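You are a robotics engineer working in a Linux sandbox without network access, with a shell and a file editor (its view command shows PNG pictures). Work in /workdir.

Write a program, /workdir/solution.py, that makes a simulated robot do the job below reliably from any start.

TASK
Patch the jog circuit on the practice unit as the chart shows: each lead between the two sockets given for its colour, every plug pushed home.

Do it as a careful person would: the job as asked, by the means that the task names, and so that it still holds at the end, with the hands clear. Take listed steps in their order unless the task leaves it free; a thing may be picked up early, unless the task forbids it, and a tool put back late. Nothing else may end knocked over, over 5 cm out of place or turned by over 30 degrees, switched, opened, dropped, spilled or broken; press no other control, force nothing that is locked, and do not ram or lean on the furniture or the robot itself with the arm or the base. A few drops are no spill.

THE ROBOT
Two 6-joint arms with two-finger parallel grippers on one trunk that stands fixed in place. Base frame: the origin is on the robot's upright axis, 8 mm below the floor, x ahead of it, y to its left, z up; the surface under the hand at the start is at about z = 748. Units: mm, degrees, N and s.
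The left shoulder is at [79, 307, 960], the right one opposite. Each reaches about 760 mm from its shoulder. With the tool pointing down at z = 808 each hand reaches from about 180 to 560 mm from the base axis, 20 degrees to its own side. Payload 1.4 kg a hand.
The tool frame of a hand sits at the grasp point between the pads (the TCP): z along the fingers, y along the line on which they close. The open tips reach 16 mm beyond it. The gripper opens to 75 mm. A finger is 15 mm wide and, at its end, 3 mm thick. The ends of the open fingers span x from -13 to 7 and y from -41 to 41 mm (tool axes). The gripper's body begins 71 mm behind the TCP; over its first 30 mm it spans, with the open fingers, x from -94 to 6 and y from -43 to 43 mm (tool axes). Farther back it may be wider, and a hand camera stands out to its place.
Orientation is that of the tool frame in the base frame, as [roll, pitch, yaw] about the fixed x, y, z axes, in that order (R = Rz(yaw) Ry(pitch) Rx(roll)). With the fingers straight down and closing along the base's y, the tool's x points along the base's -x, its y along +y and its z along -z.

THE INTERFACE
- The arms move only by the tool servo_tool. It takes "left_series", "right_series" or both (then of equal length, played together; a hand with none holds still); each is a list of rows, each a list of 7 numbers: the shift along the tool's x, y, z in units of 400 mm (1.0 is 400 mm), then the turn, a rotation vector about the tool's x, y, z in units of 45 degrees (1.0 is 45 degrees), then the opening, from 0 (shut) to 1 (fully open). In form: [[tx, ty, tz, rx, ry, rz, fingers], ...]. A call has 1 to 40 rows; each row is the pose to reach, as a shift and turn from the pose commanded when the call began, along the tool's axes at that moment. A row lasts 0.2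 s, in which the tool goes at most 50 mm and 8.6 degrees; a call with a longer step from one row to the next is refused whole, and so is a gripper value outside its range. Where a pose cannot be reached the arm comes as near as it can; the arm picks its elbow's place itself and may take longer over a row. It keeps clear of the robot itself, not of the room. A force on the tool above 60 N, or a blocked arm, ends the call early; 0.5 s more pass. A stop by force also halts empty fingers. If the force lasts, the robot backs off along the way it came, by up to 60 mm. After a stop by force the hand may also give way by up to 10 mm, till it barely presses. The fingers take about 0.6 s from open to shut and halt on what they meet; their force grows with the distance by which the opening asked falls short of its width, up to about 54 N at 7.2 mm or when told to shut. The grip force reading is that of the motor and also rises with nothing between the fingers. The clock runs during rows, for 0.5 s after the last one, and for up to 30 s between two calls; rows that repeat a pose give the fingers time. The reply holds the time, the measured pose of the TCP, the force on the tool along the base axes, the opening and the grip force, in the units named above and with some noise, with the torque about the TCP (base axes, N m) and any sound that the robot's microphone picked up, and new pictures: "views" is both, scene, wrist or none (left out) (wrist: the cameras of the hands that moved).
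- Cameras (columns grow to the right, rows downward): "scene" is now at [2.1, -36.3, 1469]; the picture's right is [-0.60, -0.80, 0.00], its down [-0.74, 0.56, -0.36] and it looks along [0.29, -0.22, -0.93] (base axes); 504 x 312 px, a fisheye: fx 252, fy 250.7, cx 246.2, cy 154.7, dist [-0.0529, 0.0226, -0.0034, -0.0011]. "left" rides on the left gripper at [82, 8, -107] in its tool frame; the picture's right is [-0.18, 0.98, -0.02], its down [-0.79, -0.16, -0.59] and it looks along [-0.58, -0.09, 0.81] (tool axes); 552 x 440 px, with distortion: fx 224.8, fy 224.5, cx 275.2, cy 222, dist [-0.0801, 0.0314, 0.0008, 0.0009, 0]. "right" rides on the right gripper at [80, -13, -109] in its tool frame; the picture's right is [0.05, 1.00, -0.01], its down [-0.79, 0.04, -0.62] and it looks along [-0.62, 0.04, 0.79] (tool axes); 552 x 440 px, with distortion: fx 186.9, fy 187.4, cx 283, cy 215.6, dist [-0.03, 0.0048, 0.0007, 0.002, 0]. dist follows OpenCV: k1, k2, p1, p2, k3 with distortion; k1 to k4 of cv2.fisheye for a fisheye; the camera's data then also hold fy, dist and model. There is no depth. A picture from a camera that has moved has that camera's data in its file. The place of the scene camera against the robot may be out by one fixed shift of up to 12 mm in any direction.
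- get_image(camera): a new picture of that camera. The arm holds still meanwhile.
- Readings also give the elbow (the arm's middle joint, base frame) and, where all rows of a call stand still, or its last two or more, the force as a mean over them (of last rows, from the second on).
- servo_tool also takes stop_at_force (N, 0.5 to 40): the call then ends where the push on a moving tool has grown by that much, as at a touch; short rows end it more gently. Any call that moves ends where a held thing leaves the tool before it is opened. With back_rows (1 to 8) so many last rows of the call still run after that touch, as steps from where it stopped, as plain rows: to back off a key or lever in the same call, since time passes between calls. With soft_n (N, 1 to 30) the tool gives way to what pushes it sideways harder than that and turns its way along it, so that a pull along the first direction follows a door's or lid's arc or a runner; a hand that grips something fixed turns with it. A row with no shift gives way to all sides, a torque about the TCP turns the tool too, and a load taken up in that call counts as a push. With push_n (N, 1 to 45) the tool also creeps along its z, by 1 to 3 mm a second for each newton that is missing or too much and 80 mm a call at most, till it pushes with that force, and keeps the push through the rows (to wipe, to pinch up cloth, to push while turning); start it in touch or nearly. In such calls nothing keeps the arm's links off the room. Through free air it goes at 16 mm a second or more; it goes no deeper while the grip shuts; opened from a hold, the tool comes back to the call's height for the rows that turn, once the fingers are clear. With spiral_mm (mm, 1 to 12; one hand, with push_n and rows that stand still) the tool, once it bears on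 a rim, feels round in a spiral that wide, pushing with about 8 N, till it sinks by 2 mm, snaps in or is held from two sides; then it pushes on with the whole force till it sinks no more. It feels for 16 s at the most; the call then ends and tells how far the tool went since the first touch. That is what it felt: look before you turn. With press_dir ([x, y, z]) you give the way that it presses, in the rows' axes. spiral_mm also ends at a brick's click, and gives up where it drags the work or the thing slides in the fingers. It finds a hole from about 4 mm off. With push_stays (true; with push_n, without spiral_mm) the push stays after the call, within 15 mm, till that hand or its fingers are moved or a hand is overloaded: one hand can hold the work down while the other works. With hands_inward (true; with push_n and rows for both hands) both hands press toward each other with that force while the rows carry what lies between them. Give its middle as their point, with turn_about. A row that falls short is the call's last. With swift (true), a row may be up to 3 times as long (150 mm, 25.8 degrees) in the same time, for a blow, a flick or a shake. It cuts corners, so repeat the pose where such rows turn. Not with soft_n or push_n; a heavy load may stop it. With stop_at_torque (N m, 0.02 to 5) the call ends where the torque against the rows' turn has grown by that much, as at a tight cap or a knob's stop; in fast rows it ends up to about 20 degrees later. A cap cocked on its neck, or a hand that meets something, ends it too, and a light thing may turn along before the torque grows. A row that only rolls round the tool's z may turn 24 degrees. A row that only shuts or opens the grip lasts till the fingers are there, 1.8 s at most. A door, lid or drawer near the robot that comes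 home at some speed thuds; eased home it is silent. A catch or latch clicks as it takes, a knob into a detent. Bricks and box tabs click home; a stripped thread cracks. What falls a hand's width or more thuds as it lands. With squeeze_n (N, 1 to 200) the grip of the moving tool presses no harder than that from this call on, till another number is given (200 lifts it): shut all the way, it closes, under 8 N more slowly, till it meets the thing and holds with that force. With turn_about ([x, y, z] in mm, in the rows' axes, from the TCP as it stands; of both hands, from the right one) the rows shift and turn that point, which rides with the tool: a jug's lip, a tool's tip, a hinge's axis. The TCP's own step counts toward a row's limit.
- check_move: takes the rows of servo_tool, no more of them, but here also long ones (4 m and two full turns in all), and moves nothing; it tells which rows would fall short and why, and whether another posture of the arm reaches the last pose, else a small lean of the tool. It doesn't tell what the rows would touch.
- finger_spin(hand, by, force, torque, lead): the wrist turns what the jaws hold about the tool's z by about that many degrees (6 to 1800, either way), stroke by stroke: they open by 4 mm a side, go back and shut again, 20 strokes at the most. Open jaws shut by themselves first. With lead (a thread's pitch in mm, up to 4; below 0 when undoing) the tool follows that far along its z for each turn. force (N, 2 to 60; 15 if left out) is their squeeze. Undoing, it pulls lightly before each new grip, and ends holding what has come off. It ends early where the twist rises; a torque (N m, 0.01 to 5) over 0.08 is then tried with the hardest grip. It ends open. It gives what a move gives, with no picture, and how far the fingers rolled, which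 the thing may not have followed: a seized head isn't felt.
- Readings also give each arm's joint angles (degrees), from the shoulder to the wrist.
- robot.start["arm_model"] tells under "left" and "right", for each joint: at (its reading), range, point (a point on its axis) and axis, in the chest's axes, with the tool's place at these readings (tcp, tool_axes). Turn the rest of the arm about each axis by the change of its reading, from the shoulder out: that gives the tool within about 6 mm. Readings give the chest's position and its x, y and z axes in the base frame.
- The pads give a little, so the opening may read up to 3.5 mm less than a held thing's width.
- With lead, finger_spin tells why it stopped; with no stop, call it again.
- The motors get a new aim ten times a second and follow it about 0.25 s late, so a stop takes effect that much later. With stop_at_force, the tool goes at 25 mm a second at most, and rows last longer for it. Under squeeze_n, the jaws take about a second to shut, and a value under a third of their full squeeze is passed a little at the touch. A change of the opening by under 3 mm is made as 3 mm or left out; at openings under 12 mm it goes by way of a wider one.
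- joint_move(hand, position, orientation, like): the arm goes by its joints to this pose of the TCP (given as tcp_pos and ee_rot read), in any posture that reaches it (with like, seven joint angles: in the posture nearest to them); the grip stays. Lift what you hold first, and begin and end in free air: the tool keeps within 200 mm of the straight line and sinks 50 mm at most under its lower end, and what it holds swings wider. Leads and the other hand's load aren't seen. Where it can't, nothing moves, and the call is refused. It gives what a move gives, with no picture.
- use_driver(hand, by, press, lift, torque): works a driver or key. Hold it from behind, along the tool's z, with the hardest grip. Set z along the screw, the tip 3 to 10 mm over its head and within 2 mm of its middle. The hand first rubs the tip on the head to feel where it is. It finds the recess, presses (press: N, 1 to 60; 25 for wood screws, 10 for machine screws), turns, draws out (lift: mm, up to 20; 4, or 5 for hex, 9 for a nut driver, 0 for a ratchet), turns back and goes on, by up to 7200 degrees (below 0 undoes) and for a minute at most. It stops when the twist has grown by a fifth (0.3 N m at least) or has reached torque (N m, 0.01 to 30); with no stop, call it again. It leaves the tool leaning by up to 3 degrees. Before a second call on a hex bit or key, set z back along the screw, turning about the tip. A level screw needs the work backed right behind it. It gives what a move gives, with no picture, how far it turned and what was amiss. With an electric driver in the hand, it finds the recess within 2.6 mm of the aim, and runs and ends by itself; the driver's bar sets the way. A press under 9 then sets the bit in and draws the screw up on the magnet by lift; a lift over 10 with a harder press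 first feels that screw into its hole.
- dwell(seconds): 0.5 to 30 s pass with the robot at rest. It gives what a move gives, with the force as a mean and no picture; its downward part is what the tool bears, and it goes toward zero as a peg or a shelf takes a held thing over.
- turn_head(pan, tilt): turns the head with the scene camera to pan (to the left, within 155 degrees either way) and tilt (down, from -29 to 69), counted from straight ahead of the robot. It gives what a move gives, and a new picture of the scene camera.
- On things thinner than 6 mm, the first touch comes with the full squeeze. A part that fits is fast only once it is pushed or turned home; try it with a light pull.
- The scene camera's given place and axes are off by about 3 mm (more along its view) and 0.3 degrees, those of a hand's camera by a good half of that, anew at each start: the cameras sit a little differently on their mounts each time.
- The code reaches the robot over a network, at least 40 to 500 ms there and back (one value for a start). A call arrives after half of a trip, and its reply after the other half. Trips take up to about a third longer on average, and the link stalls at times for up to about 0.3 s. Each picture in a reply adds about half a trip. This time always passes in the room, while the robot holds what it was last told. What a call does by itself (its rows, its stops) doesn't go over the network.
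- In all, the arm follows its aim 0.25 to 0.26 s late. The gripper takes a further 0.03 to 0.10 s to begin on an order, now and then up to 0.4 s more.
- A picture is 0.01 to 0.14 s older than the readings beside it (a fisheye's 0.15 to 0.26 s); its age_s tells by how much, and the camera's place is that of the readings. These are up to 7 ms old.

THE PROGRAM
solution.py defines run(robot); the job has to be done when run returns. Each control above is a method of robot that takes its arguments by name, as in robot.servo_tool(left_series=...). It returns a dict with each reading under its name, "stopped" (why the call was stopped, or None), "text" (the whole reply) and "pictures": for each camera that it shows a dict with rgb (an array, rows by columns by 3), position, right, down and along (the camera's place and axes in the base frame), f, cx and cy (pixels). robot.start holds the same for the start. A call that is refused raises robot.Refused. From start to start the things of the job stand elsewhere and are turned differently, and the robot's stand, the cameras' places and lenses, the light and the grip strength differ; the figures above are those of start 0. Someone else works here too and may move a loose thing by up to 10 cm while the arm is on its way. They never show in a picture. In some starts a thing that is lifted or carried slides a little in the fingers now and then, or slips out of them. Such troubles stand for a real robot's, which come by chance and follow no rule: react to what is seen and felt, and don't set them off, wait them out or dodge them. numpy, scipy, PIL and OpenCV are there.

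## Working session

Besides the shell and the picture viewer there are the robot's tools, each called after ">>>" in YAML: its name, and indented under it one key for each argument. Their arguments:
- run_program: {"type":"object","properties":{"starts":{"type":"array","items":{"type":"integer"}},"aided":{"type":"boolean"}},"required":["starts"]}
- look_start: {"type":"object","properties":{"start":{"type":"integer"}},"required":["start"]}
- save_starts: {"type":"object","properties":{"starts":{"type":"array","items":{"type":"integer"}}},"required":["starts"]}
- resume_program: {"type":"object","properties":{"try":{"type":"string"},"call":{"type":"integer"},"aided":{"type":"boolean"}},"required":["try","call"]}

Start 0 reads:
time: 0.0
left_tcp_pos: [298.9, 399.6, 1004.8]
left_ee_rot: [179.5, 0.0, -179.8]
left_contact_force: [-0.1, 0.4, 0.7]
left_ft_torque: [-0.01, -0.02, -0.01]
left_grip_width: 75.0
left_grip_force: 0.0
left_joint angles: [-19.2, 6.1, 0.0, 92.5, 81.2, 90.5, -18.9]
left_elbow: [105.1, 316.2, 1223.0]
right_tcp_pos: [316.0, -236.3, 1028.8]
right_ee_rot: [179.8, -0.1, -179.9]
right_contact_force: [0.1, 0.1, -0.6]
right_ft_torque: [0.01, 0.02, 0.01]
right_grip_width: 75.0
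right_grip_force: 0.0
right_joint angles: [11.9, 8.6, 0.0, 84.3, 87.2, 89.8, 11.8]
right_elbow: [117.9, -288.0, 1221.0]
chest position: [0.1, -0.1, 959.9]
chest axes: [[1.0, 0.0, 0.0], [0.0, 1.0, 0.0], [0.0, 0.0, 1.0]]
head pan, tilt: [-37.0, 68.8]
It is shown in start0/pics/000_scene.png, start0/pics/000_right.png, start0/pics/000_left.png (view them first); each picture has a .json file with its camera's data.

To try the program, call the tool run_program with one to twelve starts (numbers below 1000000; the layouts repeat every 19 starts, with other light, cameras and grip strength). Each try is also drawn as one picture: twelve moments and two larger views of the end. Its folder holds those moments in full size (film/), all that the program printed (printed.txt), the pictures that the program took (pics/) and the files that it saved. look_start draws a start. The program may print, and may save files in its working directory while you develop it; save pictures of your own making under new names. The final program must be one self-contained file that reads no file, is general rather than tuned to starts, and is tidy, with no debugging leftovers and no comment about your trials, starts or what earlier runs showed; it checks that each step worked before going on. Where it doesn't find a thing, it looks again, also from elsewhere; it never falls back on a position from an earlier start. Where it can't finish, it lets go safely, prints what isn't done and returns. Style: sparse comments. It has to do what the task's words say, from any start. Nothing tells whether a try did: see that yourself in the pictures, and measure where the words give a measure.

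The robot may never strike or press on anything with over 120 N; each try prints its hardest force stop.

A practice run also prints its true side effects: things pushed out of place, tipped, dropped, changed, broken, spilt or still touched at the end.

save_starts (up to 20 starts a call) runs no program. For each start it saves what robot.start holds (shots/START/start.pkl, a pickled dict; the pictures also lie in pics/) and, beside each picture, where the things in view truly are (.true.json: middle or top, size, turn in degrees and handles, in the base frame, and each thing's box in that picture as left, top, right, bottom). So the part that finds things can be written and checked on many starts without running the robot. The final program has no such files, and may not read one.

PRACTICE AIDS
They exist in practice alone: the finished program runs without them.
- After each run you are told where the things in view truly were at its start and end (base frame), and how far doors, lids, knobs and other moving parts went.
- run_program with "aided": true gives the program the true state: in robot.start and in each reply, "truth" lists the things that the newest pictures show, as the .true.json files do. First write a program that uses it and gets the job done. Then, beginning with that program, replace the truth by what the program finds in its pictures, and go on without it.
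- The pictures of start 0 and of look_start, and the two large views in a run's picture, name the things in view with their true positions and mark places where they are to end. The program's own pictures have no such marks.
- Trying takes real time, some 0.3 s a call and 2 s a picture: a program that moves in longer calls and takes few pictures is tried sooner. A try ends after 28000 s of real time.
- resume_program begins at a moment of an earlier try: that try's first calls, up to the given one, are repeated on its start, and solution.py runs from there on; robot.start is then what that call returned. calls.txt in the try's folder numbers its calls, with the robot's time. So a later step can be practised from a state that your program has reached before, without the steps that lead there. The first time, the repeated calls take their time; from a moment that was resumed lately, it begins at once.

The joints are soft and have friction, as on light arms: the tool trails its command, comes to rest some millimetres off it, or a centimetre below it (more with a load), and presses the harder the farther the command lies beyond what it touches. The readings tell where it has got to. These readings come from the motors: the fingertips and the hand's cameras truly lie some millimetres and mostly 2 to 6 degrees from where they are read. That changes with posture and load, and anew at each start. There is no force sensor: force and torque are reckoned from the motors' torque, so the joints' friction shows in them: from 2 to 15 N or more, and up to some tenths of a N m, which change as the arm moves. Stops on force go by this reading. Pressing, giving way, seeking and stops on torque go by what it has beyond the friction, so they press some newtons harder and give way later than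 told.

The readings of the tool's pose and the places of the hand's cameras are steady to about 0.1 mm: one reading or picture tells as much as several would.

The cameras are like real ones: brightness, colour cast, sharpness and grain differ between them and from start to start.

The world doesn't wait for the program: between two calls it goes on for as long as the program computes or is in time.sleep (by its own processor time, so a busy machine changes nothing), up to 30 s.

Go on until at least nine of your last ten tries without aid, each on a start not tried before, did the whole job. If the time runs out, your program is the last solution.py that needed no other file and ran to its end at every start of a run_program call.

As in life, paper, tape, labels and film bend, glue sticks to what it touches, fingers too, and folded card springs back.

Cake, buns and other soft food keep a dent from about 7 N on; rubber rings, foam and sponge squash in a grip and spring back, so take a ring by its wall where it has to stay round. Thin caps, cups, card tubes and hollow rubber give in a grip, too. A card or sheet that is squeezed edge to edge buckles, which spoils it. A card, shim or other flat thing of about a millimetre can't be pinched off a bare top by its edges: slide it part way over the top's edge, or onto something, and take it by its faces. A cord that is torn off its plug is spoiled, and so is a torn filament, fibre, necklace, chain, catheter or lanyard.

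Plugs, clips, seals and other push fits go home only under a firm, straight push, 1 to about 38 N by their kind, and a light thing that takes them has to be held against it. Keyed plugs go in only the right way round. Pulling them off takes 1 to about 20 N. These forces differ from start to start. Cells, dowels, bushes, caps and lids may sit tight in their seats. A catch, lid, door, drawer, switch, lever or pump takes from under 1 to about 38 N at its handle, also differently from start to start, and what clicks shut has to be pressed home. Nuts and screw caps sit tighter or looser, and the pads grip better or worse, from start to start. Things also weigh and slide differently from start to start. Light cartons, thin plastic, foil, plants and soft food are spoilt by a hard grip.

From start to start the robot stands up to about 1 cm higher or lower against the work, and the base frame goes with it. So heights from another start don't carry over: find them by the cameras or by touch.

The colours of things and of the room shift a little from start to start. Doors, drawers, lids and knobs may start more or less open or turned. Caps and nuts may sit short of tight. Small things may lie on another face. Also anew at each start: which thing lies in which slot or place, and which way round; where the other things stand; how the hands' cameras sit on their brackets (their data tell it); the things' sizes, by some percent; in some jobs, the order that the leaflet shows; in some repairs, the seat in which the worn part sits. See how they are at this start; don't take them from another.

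```bash
cd /workdir; ls -laR . | head -50; for f in start0/pics/*.json; do echo $f; cat $f; echo; done; nproc; free -g; python3 -c "import cv2, scipy, numpy; print(cv2.__version__, scipy.__version__, numpy.__version__)"
```

```text
.:
total 16
drwxr-xr-x  4 agent agent 4096 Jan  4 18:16 .
drwxr-xr-x 22 root  root  4096 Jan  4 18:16 ..
drwxr-xr-x  2 agent agent 4096 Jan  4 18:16 pics
drwxr-xr-x  3 agent agent 4096 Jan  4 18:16 start0

./pics:
total 8
drwxr-xr-x 2 agent agent 4096 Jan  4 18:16 .
drwxr-xr-x 4 agent agent 4096 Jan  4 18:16 ..

./start0:
total 12
drwxr-xr-x 3 agent agent 4096 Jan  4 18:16 .
drwxr-xr-x 4 agent agent 4096 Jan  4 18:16 ..
drwxr-xr-x 2 agent agent 4096 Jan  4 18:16 pics

./start0/pics:
total 920
drwxr-xr-x 2 agent agent   4096 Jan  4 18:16 .
drwxr-xr-x 3 agent agent   4096 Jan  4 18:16 ..
-rw-r--r-- 1 agent agent    274 Jan  1  1970 000_left.json
-rw-r--r-- 1 agent agent 361940 Jan  1  1970 000_left.png
-rw-r--r-- 1 agent agent    270 Jan  1  1970 000_right.json
-rw-r--r-- 1 agent agent 281964 Jan  1  1970 000_right.png
-rw-r--r-- 1 agent agent    270 Jan  1  1970 000_scene.json
-rw-r--r-- 1 agent agent 271638 Jan  1  1970 000_scene.png
start0/pics/000_left.json
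{"position": [215.9, 408.4, 1110.1], "right": [0.1748, 0.9841, 0.0304], "down": [0.7936, -0.159, 0.5874], "along": [0.5829, -0.0786, -0.8087], "f": 224.8, "cx": 275.2, "cy": 222.0, "fy": 224.5, "dist": [-0.0801, 0.0314, 0.0008, 0.0009, 0], "model": "radial", "age_s": 0.029}
start0/pics/000_right.json
{"position": [235.0, -249.9, 1138.1], "right": [-0.057, 0.9984, 0.0094], "down": [0.7864, 0.0391, 0.6165], "along": [0.6151, 0.0424, -0.7874], "f": 186.9, "cx": 283.0, "cy": 215.6, "fy": 187.4, "dist": [-0.03, 0.0048, 0.0007, 0.002, 0], "model": "radial", "age_s": 0.03}
start0/pics/000_scene.json
{"position": [2.1, -36.3, 1469.0], "right": [-0.6023, -0.7983, 0.0], "down": [-0.744, 0.5614, -0.3624], "along": [0.2893, -0.2182, -0.932], "f": 252.0, "cx": 246.2, "cy": 154.7, "fy": 250.7, "dist": [-0.0529, 0.0226, -0.0034, -0.0011], "model": "fisheye", "age_s": 0.21}
2
               total        used        free      shared  buff/cache   available
Mem:               3           0           3           0           0           3
Swap:              0           0           0
4.12.0 1.16.1 2.3.5
```

View /workdir/start0/pics/000_scene.png

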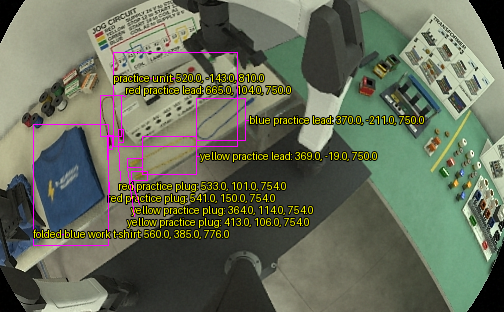

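View /workdir/start0/pics/000_right.png

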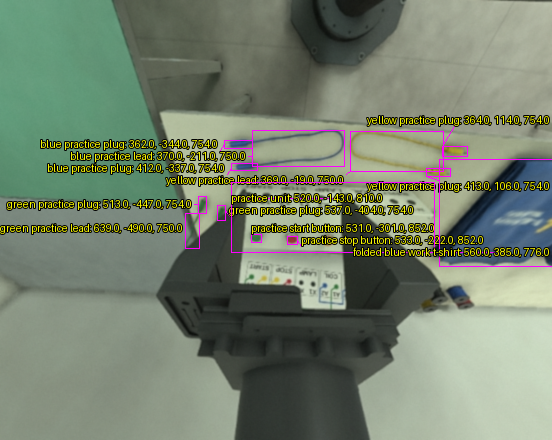

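View /workdir/start0/pics/000_left.png

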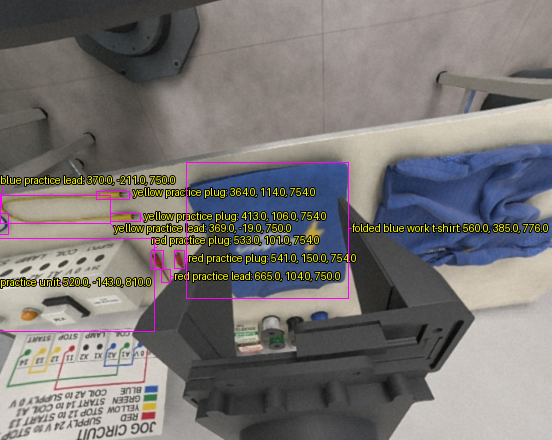

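>>> save_starts:
  starts: [0,1,2,3,4,5,6,7,8,9,10,11,12,13,14,15,16,17,18]

```text
shots/0: start.pkl, pics/000_scene.true.json, pics/000_right.true.json, pics/000_left.true.json
shots/1: start.pkl, pics/000_scene.true.json, pics/000_right.true.json, pics/000_left.true.json
shots/2: start.pkl, pics/000_scene.true.json, pics/000_right.true.json, pics/000_left.true.json
shots/3: start.pkl, pics/000_scene.true.json, pics/000_right.true.json, pics/000_left.true.json
shots/4: start.pkl, pics/000_scene.true.json, pics/000_right.true.json, pics/000_left.true.json
shots/5: start.pkl, pics/000_scene.true.json, pics/000_right.true.json, pics/000_left.true.json
shots/6: start.pkl, pics/000_scene.true.json, pics/000_right.true.json, pics/000_left.true.json
shots/7: start.pkl, pics/000_scene.true.json, pics/000_right.true.json, pics/000_left.true.json
shots/8: start.pkl, pics/000_scene.true.json, pics/000_right.true.json, pics/000_left.true.json
shots/9: start.pkl, pics/000_scene.true.json, pics/000_right.true.json, pics/000_left.true.json
shots/10: start.pkl, pics/000_scene.true.json, pics/000_right.true.json, pics/000_left.true.json
shots/11: start.pkl, pics/000_scene.true.json, pics/000_right.true.json, pics/000_left.true.json
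shots/12: start.pkl, pics/000_scene.true.json, pics/000_right.true.json, pics/000_left.true.json
shots/13: start.pkl, pics/000_scene.true.json, pics/000_right.true.json, pics/000_left.true.json
shots/14: start.pkl, pics/000_scene.true.json, pics/000_right.true.json, pics/000_left.true.json
shots/15: start.pkl, pics/000_scene.true.json, pics/000_right.true.json, pics/000_left.true.json
shots/16: start.pkl, pics/000_scene.true.json, pics/000_right.true.json, pics/000_left.true.json
shots/17: start.pkl, pics/000_scene.true.json, pics/000_right.true.json, pics/000_left.true.json
shots/18: start.pkl, pics/000_scene.true.json, pics/000_right.true.json, pics/000_left.true.json
```

```bash
cd /workdir; ls shots/0 shots/0/pics; for f in shots/0/pics/*.true.json; do echo $f; cat $f; echo; done; python3 -c "
import pickle
s=pickle.load(open('shots/0/start.pkl','rb'))
for k,v in s.items():
    if k=='pictures':
        for c,p in v.items(): print(c,{a:(b if a!='rgb' else b.shape) for a,b in p.items()})
    else: print(k,':',v)
"
```

```text
shots/0:
pics
start.pkl

shots/0/pics:
000_left.json
000_left.png
000_left.true.json
000_right.json
000_right.png
000_right.true.json
000_scene.json
000_scene.png
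000_scene.true.json
shots/0/pics/000_left.true.json
{"time_s": 0.0, "things": [{"name": "red practice lead", "centre": [665.0, 104.0, 750.0], "corners": [[572.0, 145.0, 754.0], [564.0, 96.0, 754.0], [739.0, 71.0, 749.0], [747.0, 107.0, 749.0]], "top_z": 754.0, "box": [161, 269, 170, 282]}, {"name": "red practice plug", "centre": [533.0, 101.0, 754.0], "size": [13.0, 13.0, 49.0], "yaw": 80.0, "tilt": 90, "foot_top_z": [748.0, 761.0], "box": [151, 250, 163, 269]}, {"name": "red practice plug", "centre": [541.0, 150.0, 754.0], "size": [13.0, 13.0, 49.0], "yaw": 80.0, "tilt": 90, "foot_top_z": [748.0, 761.0], "box": [174, 250, 184, 268]}, {"name": "yellow practice lead", "centre": [369.0, -19.0, 750.0], "corners": [[359.0, 83.0, 754.0], [340.0, -101.0, 749.0], [371.0, -104.0, 749.0], [408.0, 75.0, 754.0]], "top_z": 754.0, "box": [0, 195, 110, 223]}, {"name": "yellow practice plug", "centre": [364.0, 114.0, 754.0], "size": [13.0, 13.0, 49.0], "yaw": -9.0, "tilt": 90, "foot_top_z": [748.0, 761.0], "box": [96, 191, 129, 199]}, {"name": "yellow practice plug", "centre": [413.0, 106.0, 754.0], "size": [13.0, 13.0, 49.0], "yaw": -9.0, "tilt": 90, "foot_top_z": [748.0, 761.0], "box": [110, 213, 140, 221]}, {"name": "green practice lead", "centre": [639.0, -490.0, 750.0], "corners": [[565.0, -419.0, 754.0], [540.0, -463.0, 754.0], [701.0, -545.0, 749.0], [716.0, -514.0, 749.0]], "top_z": 754.0}, {"name": "green practice plug", "centre": [537.0, -404.0, 754.0], "size": [13.0, 13.0, 49.0], "yaw": -119.0, "tilt": 90, "foot_top_z": [748.0, 761.0]}, {"name": "green practice plug", "centre": [513.0, -447.0, 754.0], "size": [13.0, 13.0, 49.0], "yaw": -119.0, "tilt": 90, "foot_top_z": [748.0, 761.0]}, {"name": "blue practice lead", "centre": [370.0, -211.0, 750.0], "corners": [[376.0, -130.0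, 749.0], [338.0, -136.0, 749.0], [358.0, -312.0, 754.0], [408.0, -305.0, 754.0]], "top_z": 754.0, "box": [-4, 213, 8, 234]}, {"name": "blue practice plug", "centre": [362.0, -344.0, 754.0], "size": [13.0, 13.0, 49.0], "yaw": 8.0, "tilt": 90, "foot_top_z": [748.0, 761.0]}, {"name": "blue practice plug", "centre": [412.0, -337.0, 754.0], "size": [13.0, 13.0, 49.0], "yaw": 8.0, "tilt": 90, "foot_top_z": [748.0, 761.0]}, {"name": "practice stop button", "centre": [533.0, -222.0, 852.0], "handles": [[533.0, -222.0, 855.0]], "moves": "slides", "axis": [0.0, 0.0, -1.0], "now": -0.0, "shut_open": [0.0, 3.0]}, {"name": "practice start button", "centre": [531.0, -301.0, 852.0], "handles": [[531.0, -301.0, 855.0]], "moves": "slides", "axis": [0.0, 0.0, -1.0], "now": -0.0, "shut_open": [0.0, 3.0]}, {"name": "practice unit", "centre": [520.0, -143.0, 810.0], "size": [412.0, 125.0, 125.0], "yaw": -92.0, "tilt": 0, "foot_top_z": [748.0, 873.0], "box": [-7, 238, 154, 331]}, {"name": "folded blue work t-shirt", "centre": [560.0, 385.0, 776.0], "size": [286.0, 372.0, 20.0], "yaw": -91.0, "tilt": 0, "foot_top_z": [764.0, 789.0], "box": [186, 162, 348, 298]}]}
shots/0/pics/000_right.true.json
{"time_s": 0.0, "things": [{"name": "red practice lead", "centre": [665.0, 104.0, 750.0], "corners": [[572.0, 145.0, 754.0], [564.0, 96.0, 754.0], [739.0, 71.0, 749.0], [747.0, 107.0, 749.0]], "top_z": 754.0}, {"name": "red practice plug", "centre": [533.0, 101.0, 754.0], "size": [13.0, 13.0, 49.0], "yaw": 80.0, "tilt": 90, "foot_top_z": [748.0, 761.0]}, {"name": "red practice plug", "centre": [541.0, 150.0, 754.0], "size": [13.0, 13.0, 49.0], "yaw": 80.0, "tilt": 90, "foot_top_z": [748.0, 761.0]}, {"name": "yellow practice lead", "centre": [369.0, -19.0, 750.0], "corners": [[359.0, 83.0, 754.0], [340.0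, -101.0, 749.0], [371.0, -104.0, 749.0], [408.0, 75.0, 754.0]], "top_z": 754.0, "box": [350, 131, 443, 171]}, {"name": "yellow practice plug", "centre": [364.0, 114.0, 754.0], "size": [13.0, 13.0, 49.0], "yaw": -9.0, "tilt": 90, "foot_top_z": [748.0, 761.0], "box": [442, 146, 467, 156]}, {"name": "yellow practice plug", "centre": [413.0, 106.0, 754.0], "size": [13.0, 13.0, 49.0], "yaw": -9.0, "tilt": 90, "foot_top_z": [748.0, 761.0], "box": [426, 168, 450, 176]}, {"name": "green practice lead", "centre": [639.0, -490.0, 750.0], "corners": [[565.0, -419.0, 754.0], [540.0, -463.0, 754.0], [701.0, -545.0, 749.0], [716.0, -514.0, 749.0]], "top_z": 754.0, "box": [185, 213, 199, 248]}, {"name": "green practice plug", "centre": [537.0, -404.0, 754.0], "size": [13.0, 13.0, 49.0], "yaw": -119.0, "tilt": 90, "foot_top_z": [748.0, 761.0], "box": [217, 205, 225, 220]}, {"name": "green practice plug", "centre": [513.0, -447.0, 754.0], "size": [13.0, 13.0, 49.0], "yaw": -119.0, "tilt": 90, "foot_top_z": [748.0, 761.0], "box": [198, 196, 206, 213]}, {"name": "blue practice lead", "centre": [370.0, -211.0, 750.0], "corners": [[376.0, -130.0, 749.0], [338.0, -136.0, 749.0], [358.0, -312.0, 754.0], [408.0, -305.0, 754.0]], "top_z": 754.0, "box": [252, 130, 344, 166]}, {"name": "blue practice plug", "centre": [362.0, -344.0, 754.0], "size": [13.0, 13.0, 49.0], "yaw": 8.0, "tilt": 90, "foot_top_z": [748.0, 761.0], "box": [224, 140, 252, 148]}, {"name": "blue practice plug", "centre": [412.0, -337.0, 754.0], "size": [13.0, 13.0, 49.0], "yaw": 8.0, "tilt": 90, "foot_top_z": [748.0, 761.0], "box": [231, 163, 257, 170]}, {"name": "practice stop button", "centre": [533.0, -222.0, 852.0], "handles": [[533.0, -222.0, 855.0]], "moves": "slides", "axis": [0.0, 0.0, -1.0], "now": -0.0, "shut_open":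 [0.0, 3.0], "box": [287, 236, 297, 244]}, {"name": "practice start button", "centre": [531.0, -301.0, 852.0], "handles": [[531.0, -301.0, 855.0]], "moves": "slides", "axis": [0.0, 0.0, -1.0], "now": -0.0, "shut_open": [0.0, 3.0], "box": [251, 234, 261, 242]}, {"name": "practice unit", "centre": [520.0, -143.0, 810.0], "size": [412.0, 125.0, 125.0], "yaw": -92.0, "tilt": 0, "foot_top_z": [748.0, 873.0], "box": [231, 182, 434, 252]}, {"name": "folded blue work t-shirt", "centre": [560.0, 385.0, 776.0], "size": [286.0, 372.0, 20.0], "yaw": -91.0, "tilt": 0, "foot_top_z": [764.0, 789.0], "box": [439, 159, 574, 266]}]}
shots/0/pics/000_scene.true.json
{"time_s": 0.0, "things": [{"name": "red practice lead", "centre": [665.0, 104.0, 750.0], "corners": [[572.0, 145.0, 754.0], [564.0, 96.0, 754.0], [739.0, 71.0, 749.0], [747.0, 107.0, 749.0]], "top_z": 754.0, "box": [100, 95, 121, 136]}, {"name": "red practice plug", "centre": [533.0, 101.0, 754.0], "size": [13.0, 13.0, 49.0], "yaw": 80.0, "tilt": 90, "foot_top_z": [748.0, 761.0], "box": [118, 129, 123, 142]}, {"name": "red practice plug", "centre": [541.0, 150.0, 754.0], "size": [13.0, 13.0, 49.0], "yaw": 80.0, "tilt": 90, "foot_top_z": [748.0, 761.0], "box": [107, 135, 112, 149]}, {"name": "yellow practice lead", "centre": [369.0, -19.0, 750.0], "corners": [[359.0, 83.0, 754.0], [340.0, -101.0, 749.0], [371.0, -104.0, 749.0], [408.0, 75.0, 754.0]], "top_z": 754.0, "box": [142, 136, 196, 174]}, {"name": "yellow practice plug", "centre": [364.0, 114.0, 754.0], "size": [13.0, 13.0, 49.0], "yaw": -9.0, "tilt": 90, "foot_top_z": [748.0, 761.0], "box": [131, 171, 147, 180]}, {"name": "yellow practice plug", "centre": [413.0, 106.0, 754.0], "size": [13.0, 13.0, 49.0], "yaw": -9.0, "tilt": 90, "foot_top_z": [748.0, 761.0], "box": [127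, 158, 142, 167]}, {"name": "green practice lead", "centre": [639.0, -490.0, 750.0], "corners": [[565.0, -419.0, 754.0], [540.0, -463.0, 754.0], [701.0, -545.0, 749.0], [716.0, -514.0, 749.0]], "top_z": 754.0}, {"name": "green practice plug", "centre": [537.0, -404.0, 754.0], "size": [13.0, 13.0, 49.0], "yaw": -119.0, "tilt": 90, "foot_top_z": [748.0, 761.0]}, {"name": "green practice plug", "centre": [513.0, -447.0, 754.0], "size": [13.0, 13.0, 49.0], "yaw": -119.0, "tilt": 90, "foot_top_z": [748.0, 761.0]}, {"name": "blue practice lead", "centre": [370.0, -211.0, 750.0], "corners": [[376.0, -130.0, 749.0], [338.0, -136.0, 749.0], [358.0, -312.0, 754.0], [408.0, -305.0, 754.0]], "top_z": 754.0, "box": [196, 98, 245, 140]}, {"name": "blue practice plug", "centre": [362.0, -344.0, 754.0], "size": [13.0, 13.0, 49.0], "yaw": 8.0, "tilt": 90, "foot_top_z": [748.0, 761.0]}, {"name": "blue practice plug", "centre": [412.0, -337.0, 754.0], "size": [13.0, 13.0, 49.0], "yaw": 8.0, "tilt": 90, "foot_top_z": [748.0, 761.0]}, {"name": "practice stop button", "centre": [533.0, -222.0, 852.0], "handles": [[533.0, -222.0, 855.0]], "moves": "slides", "axis": [0.0, 0.0, -1.0], "now": -0.0, "shut_open": [0.0, 3.0]}, {"name": "practice start button", "centre": [531.0, -301.0, 852.0], "handles": [[531.0, -301.0, 855.0]], "moves": "slides", "axis": [0.0, 0.0, -1.0], "now": -0.0, "shut_open": [0.0, 3.0]}, {"name": "practice unit", "centre": [520.0, -143.0, 810.0], "size": [412.0, 125.0, 125.0], "yaw": -92.0, "tilt": 0, "foot_top_z": [748.0, 873.0], "box": [113, 52, 237, 146]}, {"name": "folded blue work t-shirt", "centre": [560.0, 385.0, 776.0], "size": [286.0, 372.0, 20.0], "yaw": -91.0, "tilt": 0, "foot_top_z": [764.0, 789.0], "box": [33, 124, 108, 245]}]}
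stopped : None
text : time: 0.0
left_tcp_pos: [298.9, 399.6, 1004.8]
left_ee_rot: [179.5, 0.0, -179.8]
left_contact_force: [-0.1, 0.4, 0.7]
left_ft_torque: [-0.01, -0.02, -0.01]
left_grip_width: 75.0
left_grip_force: 0.0
left_joint angles: [-19.2, 6.1, 0.0, 92.5, 81.2, 90.5, -18.9]
left_elbow: [105.1, 316.2, 1223.0]
right_tcp_pos: [316.0, -236.3, 1028.8]
right_ee_rot: [179.8, -0.1, -179.9]
right_contact_force: [0.1, 0.1, -0.6]
right_ft_torque: [0.01, 0.02, 0.01]
right_grip_width: 75.0
right_grip_force: 0.0
right_joint angles: [11.9, 8.6, 0.0, 84.3, 87.2, 89.8, 11.8]
right_elbow: [117.9, -288.0, 1221.0]
chest position: [0.1, -0.1, 959.9]
chest axes: [[1.0, 0.0, 0.0], [0.0, 1.0, 0.0], [0.0, 0.0, 1.0]]
head pan, tilt: [-37.0, 68.8]
time : 0.0
left_tcp_pos : [298.9, 399.6, 1004.8]
left_ee_rot : [179.5, 0.0, -179.8]
left_contact_force : [-0.1, 0.4, 0.7]
left_ft_torque : [-0.01, -0.02, -0.01]
left_grip_width : 75.0
left_grip_force : 0.0
left_joint angles : [-19.2, 6.1, 0.0, 92.5, 81.2, 90.5, -18.9]
left_elbow : [105.1, 316.2, 1223.0]
right_tcp_pos : [316.0, -236.3, 1028.8]
right_ee_rot : [179.8, -0.1, -179.9]
right_contact_force : [0.1, 0.1, -0.6]
right_ft_torque : [0.01, 0.02, 0.01]
right_grip_width : 75.0
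right_grip_force : 0.0
right_joint angles : [11.9, 8.6, 0.0, 84.3, 87.2, 89.8, 11.8]
right_elbow : [117.9, -288.0, 1221.0]
chest position : [0.1, -0.1, 959.9]
chest axes : [[1.0, 0.0, 0.0], [0.0, 1.0, 0.0], [0.0, 0.0, 1.0]]
head pan, tilt : [-37.0, 68.8]
scene {'position': array([   2.1,  -36.3, 1469. ]), 'right': array([-0.6023, -0.7983,  0.    ]), 'down': array([-0.744 ,  0.5614, -0.3624]), 'along': array([ 0.2893, -0.2182, -0.932 ]), 'f': 252.0, 'cx': 246.2, 'cy': 154.7, 'fy': 250.7, 'dist': array([-0.0529,  0.0226, -0.0034, -0.0011]), 'model': 'fisheye', 'age_s': 0.21, 'rgb': (312, 504, 3)}
right {'position': array([ 235. , -249.9, 1138.1]), 'right': array([-0.057 ,  0.9984,  0.0094]), 'down': array([0.7864, 0.0391, 0.6165]), 'along': array([ 0.6151,  0.0424, -0.7874]), 'f': 186.9, 'cx': 283.0, 'cy': 215.6, 'fy': 187.4, 'dist': array([-0.03  ,  0.0048,  0.0007,  0.002 ,  0.    ]), 'model': 'radial', 'age_s': 0.03, 'rgb': (440, 552, 3)}
left {'position': array([ 215.9,  408.4, 1110.1]), 'right': array([0.1748, 0.9841, 0.0304]), 'down': array([ 0.7936, -0.159 ,  0.5874]), 'along': array([ 0.5829, -0.0786, -0.8087]), 'f': 224.8, 'cx': 275.2, 'cy': 222.0, 'fy': 224.5, 'dist': array([-0.0801,  0.0314,  0.0008,  0.0009,  0.    ]), 'model': 'radial', 'age_s': 0.029, 'rgb': (440, 552, 3)}
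arm_model : {'left': {'at': [-19.16, 6.06, 0.0, 92.55, 81.2, 90.51, -18.93], 'range': [[-148.0, 173.0], [-88.0, 118.0], [0.0, 0.0], [2.0, 175.0], [-88.0, 88.0], [2.0, 178.0], [-118.0, 118.0]], 'point': [[60.0, 300.0, -40.9], [78.9, 306.5, 0.0], [78.9, 306.5, 0.0], [105.2, 315.7, 262.5], [342.6, 398.1, 285.2], [380.1, 411.2, 211.3], [342.8, 398.6, 175.9]], 'axis': [[0.0, 0.0, -1.0], [-0.3282, 0.9446, 0.0], [0.0, 0.0, 0.0], [-0.3282, 0.9446, 0.0], [-0.3282, 0.9446, 0.0], [0.9446, 0.3282, 0.0032], [-0.0002, -0.0094, 1.0]], 'slides': [False, False, False, False, False, False, False], 'tcp': [298.8, 399.6, 44.9], 'tool_axes': [[-1.0, -0.004, -0.0002], [-0.004, 0.9999, 0.0094], [0.0002, 0.0094, -1.0]]}, 'right': {'at': [11.92, 8.55, 0.0, 84.25, 87.23, 89.83, 11.8], 'range': [[-148.0, 173.0], [-88.0, 118.0], [0.0, 0.0], [2.0, 175.0], [-88.0, 88.0], [2.0, 178.0], [-118.0, 118.0]], 'point': [[60.0, -300.0, -40.9], [79.6, -295.8, 0.0], [79.6, -295.8, 0.0], [118.0, -287.7, 261.1], [360.3, -236.6, 309.0], [398.9, -228.4, 235.0], [360.2, -236.5, 199.7]], 'axis': [[0.0, 0.0, 1.0], [-0.2066, 0.9784, 0.0], [0.0, 0.0, 0.0], [-0.2066, 0.9784, 0.0], [-0.2066, 0.9784, 0.0], [-0.9784, -0.2066, 0.0006], [-0.0012, 0.0027, -1.0]], 'slides': [False, False, False, False, False, False, False], 'tcp': [316.0, -236.2, 68.7], 'tool_axes': [[-1.0, -0.0022, 0.0012], [-0.0022, 1.0, 0.0027], [-0.0012, 0.0027, -1.0]]}}
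```

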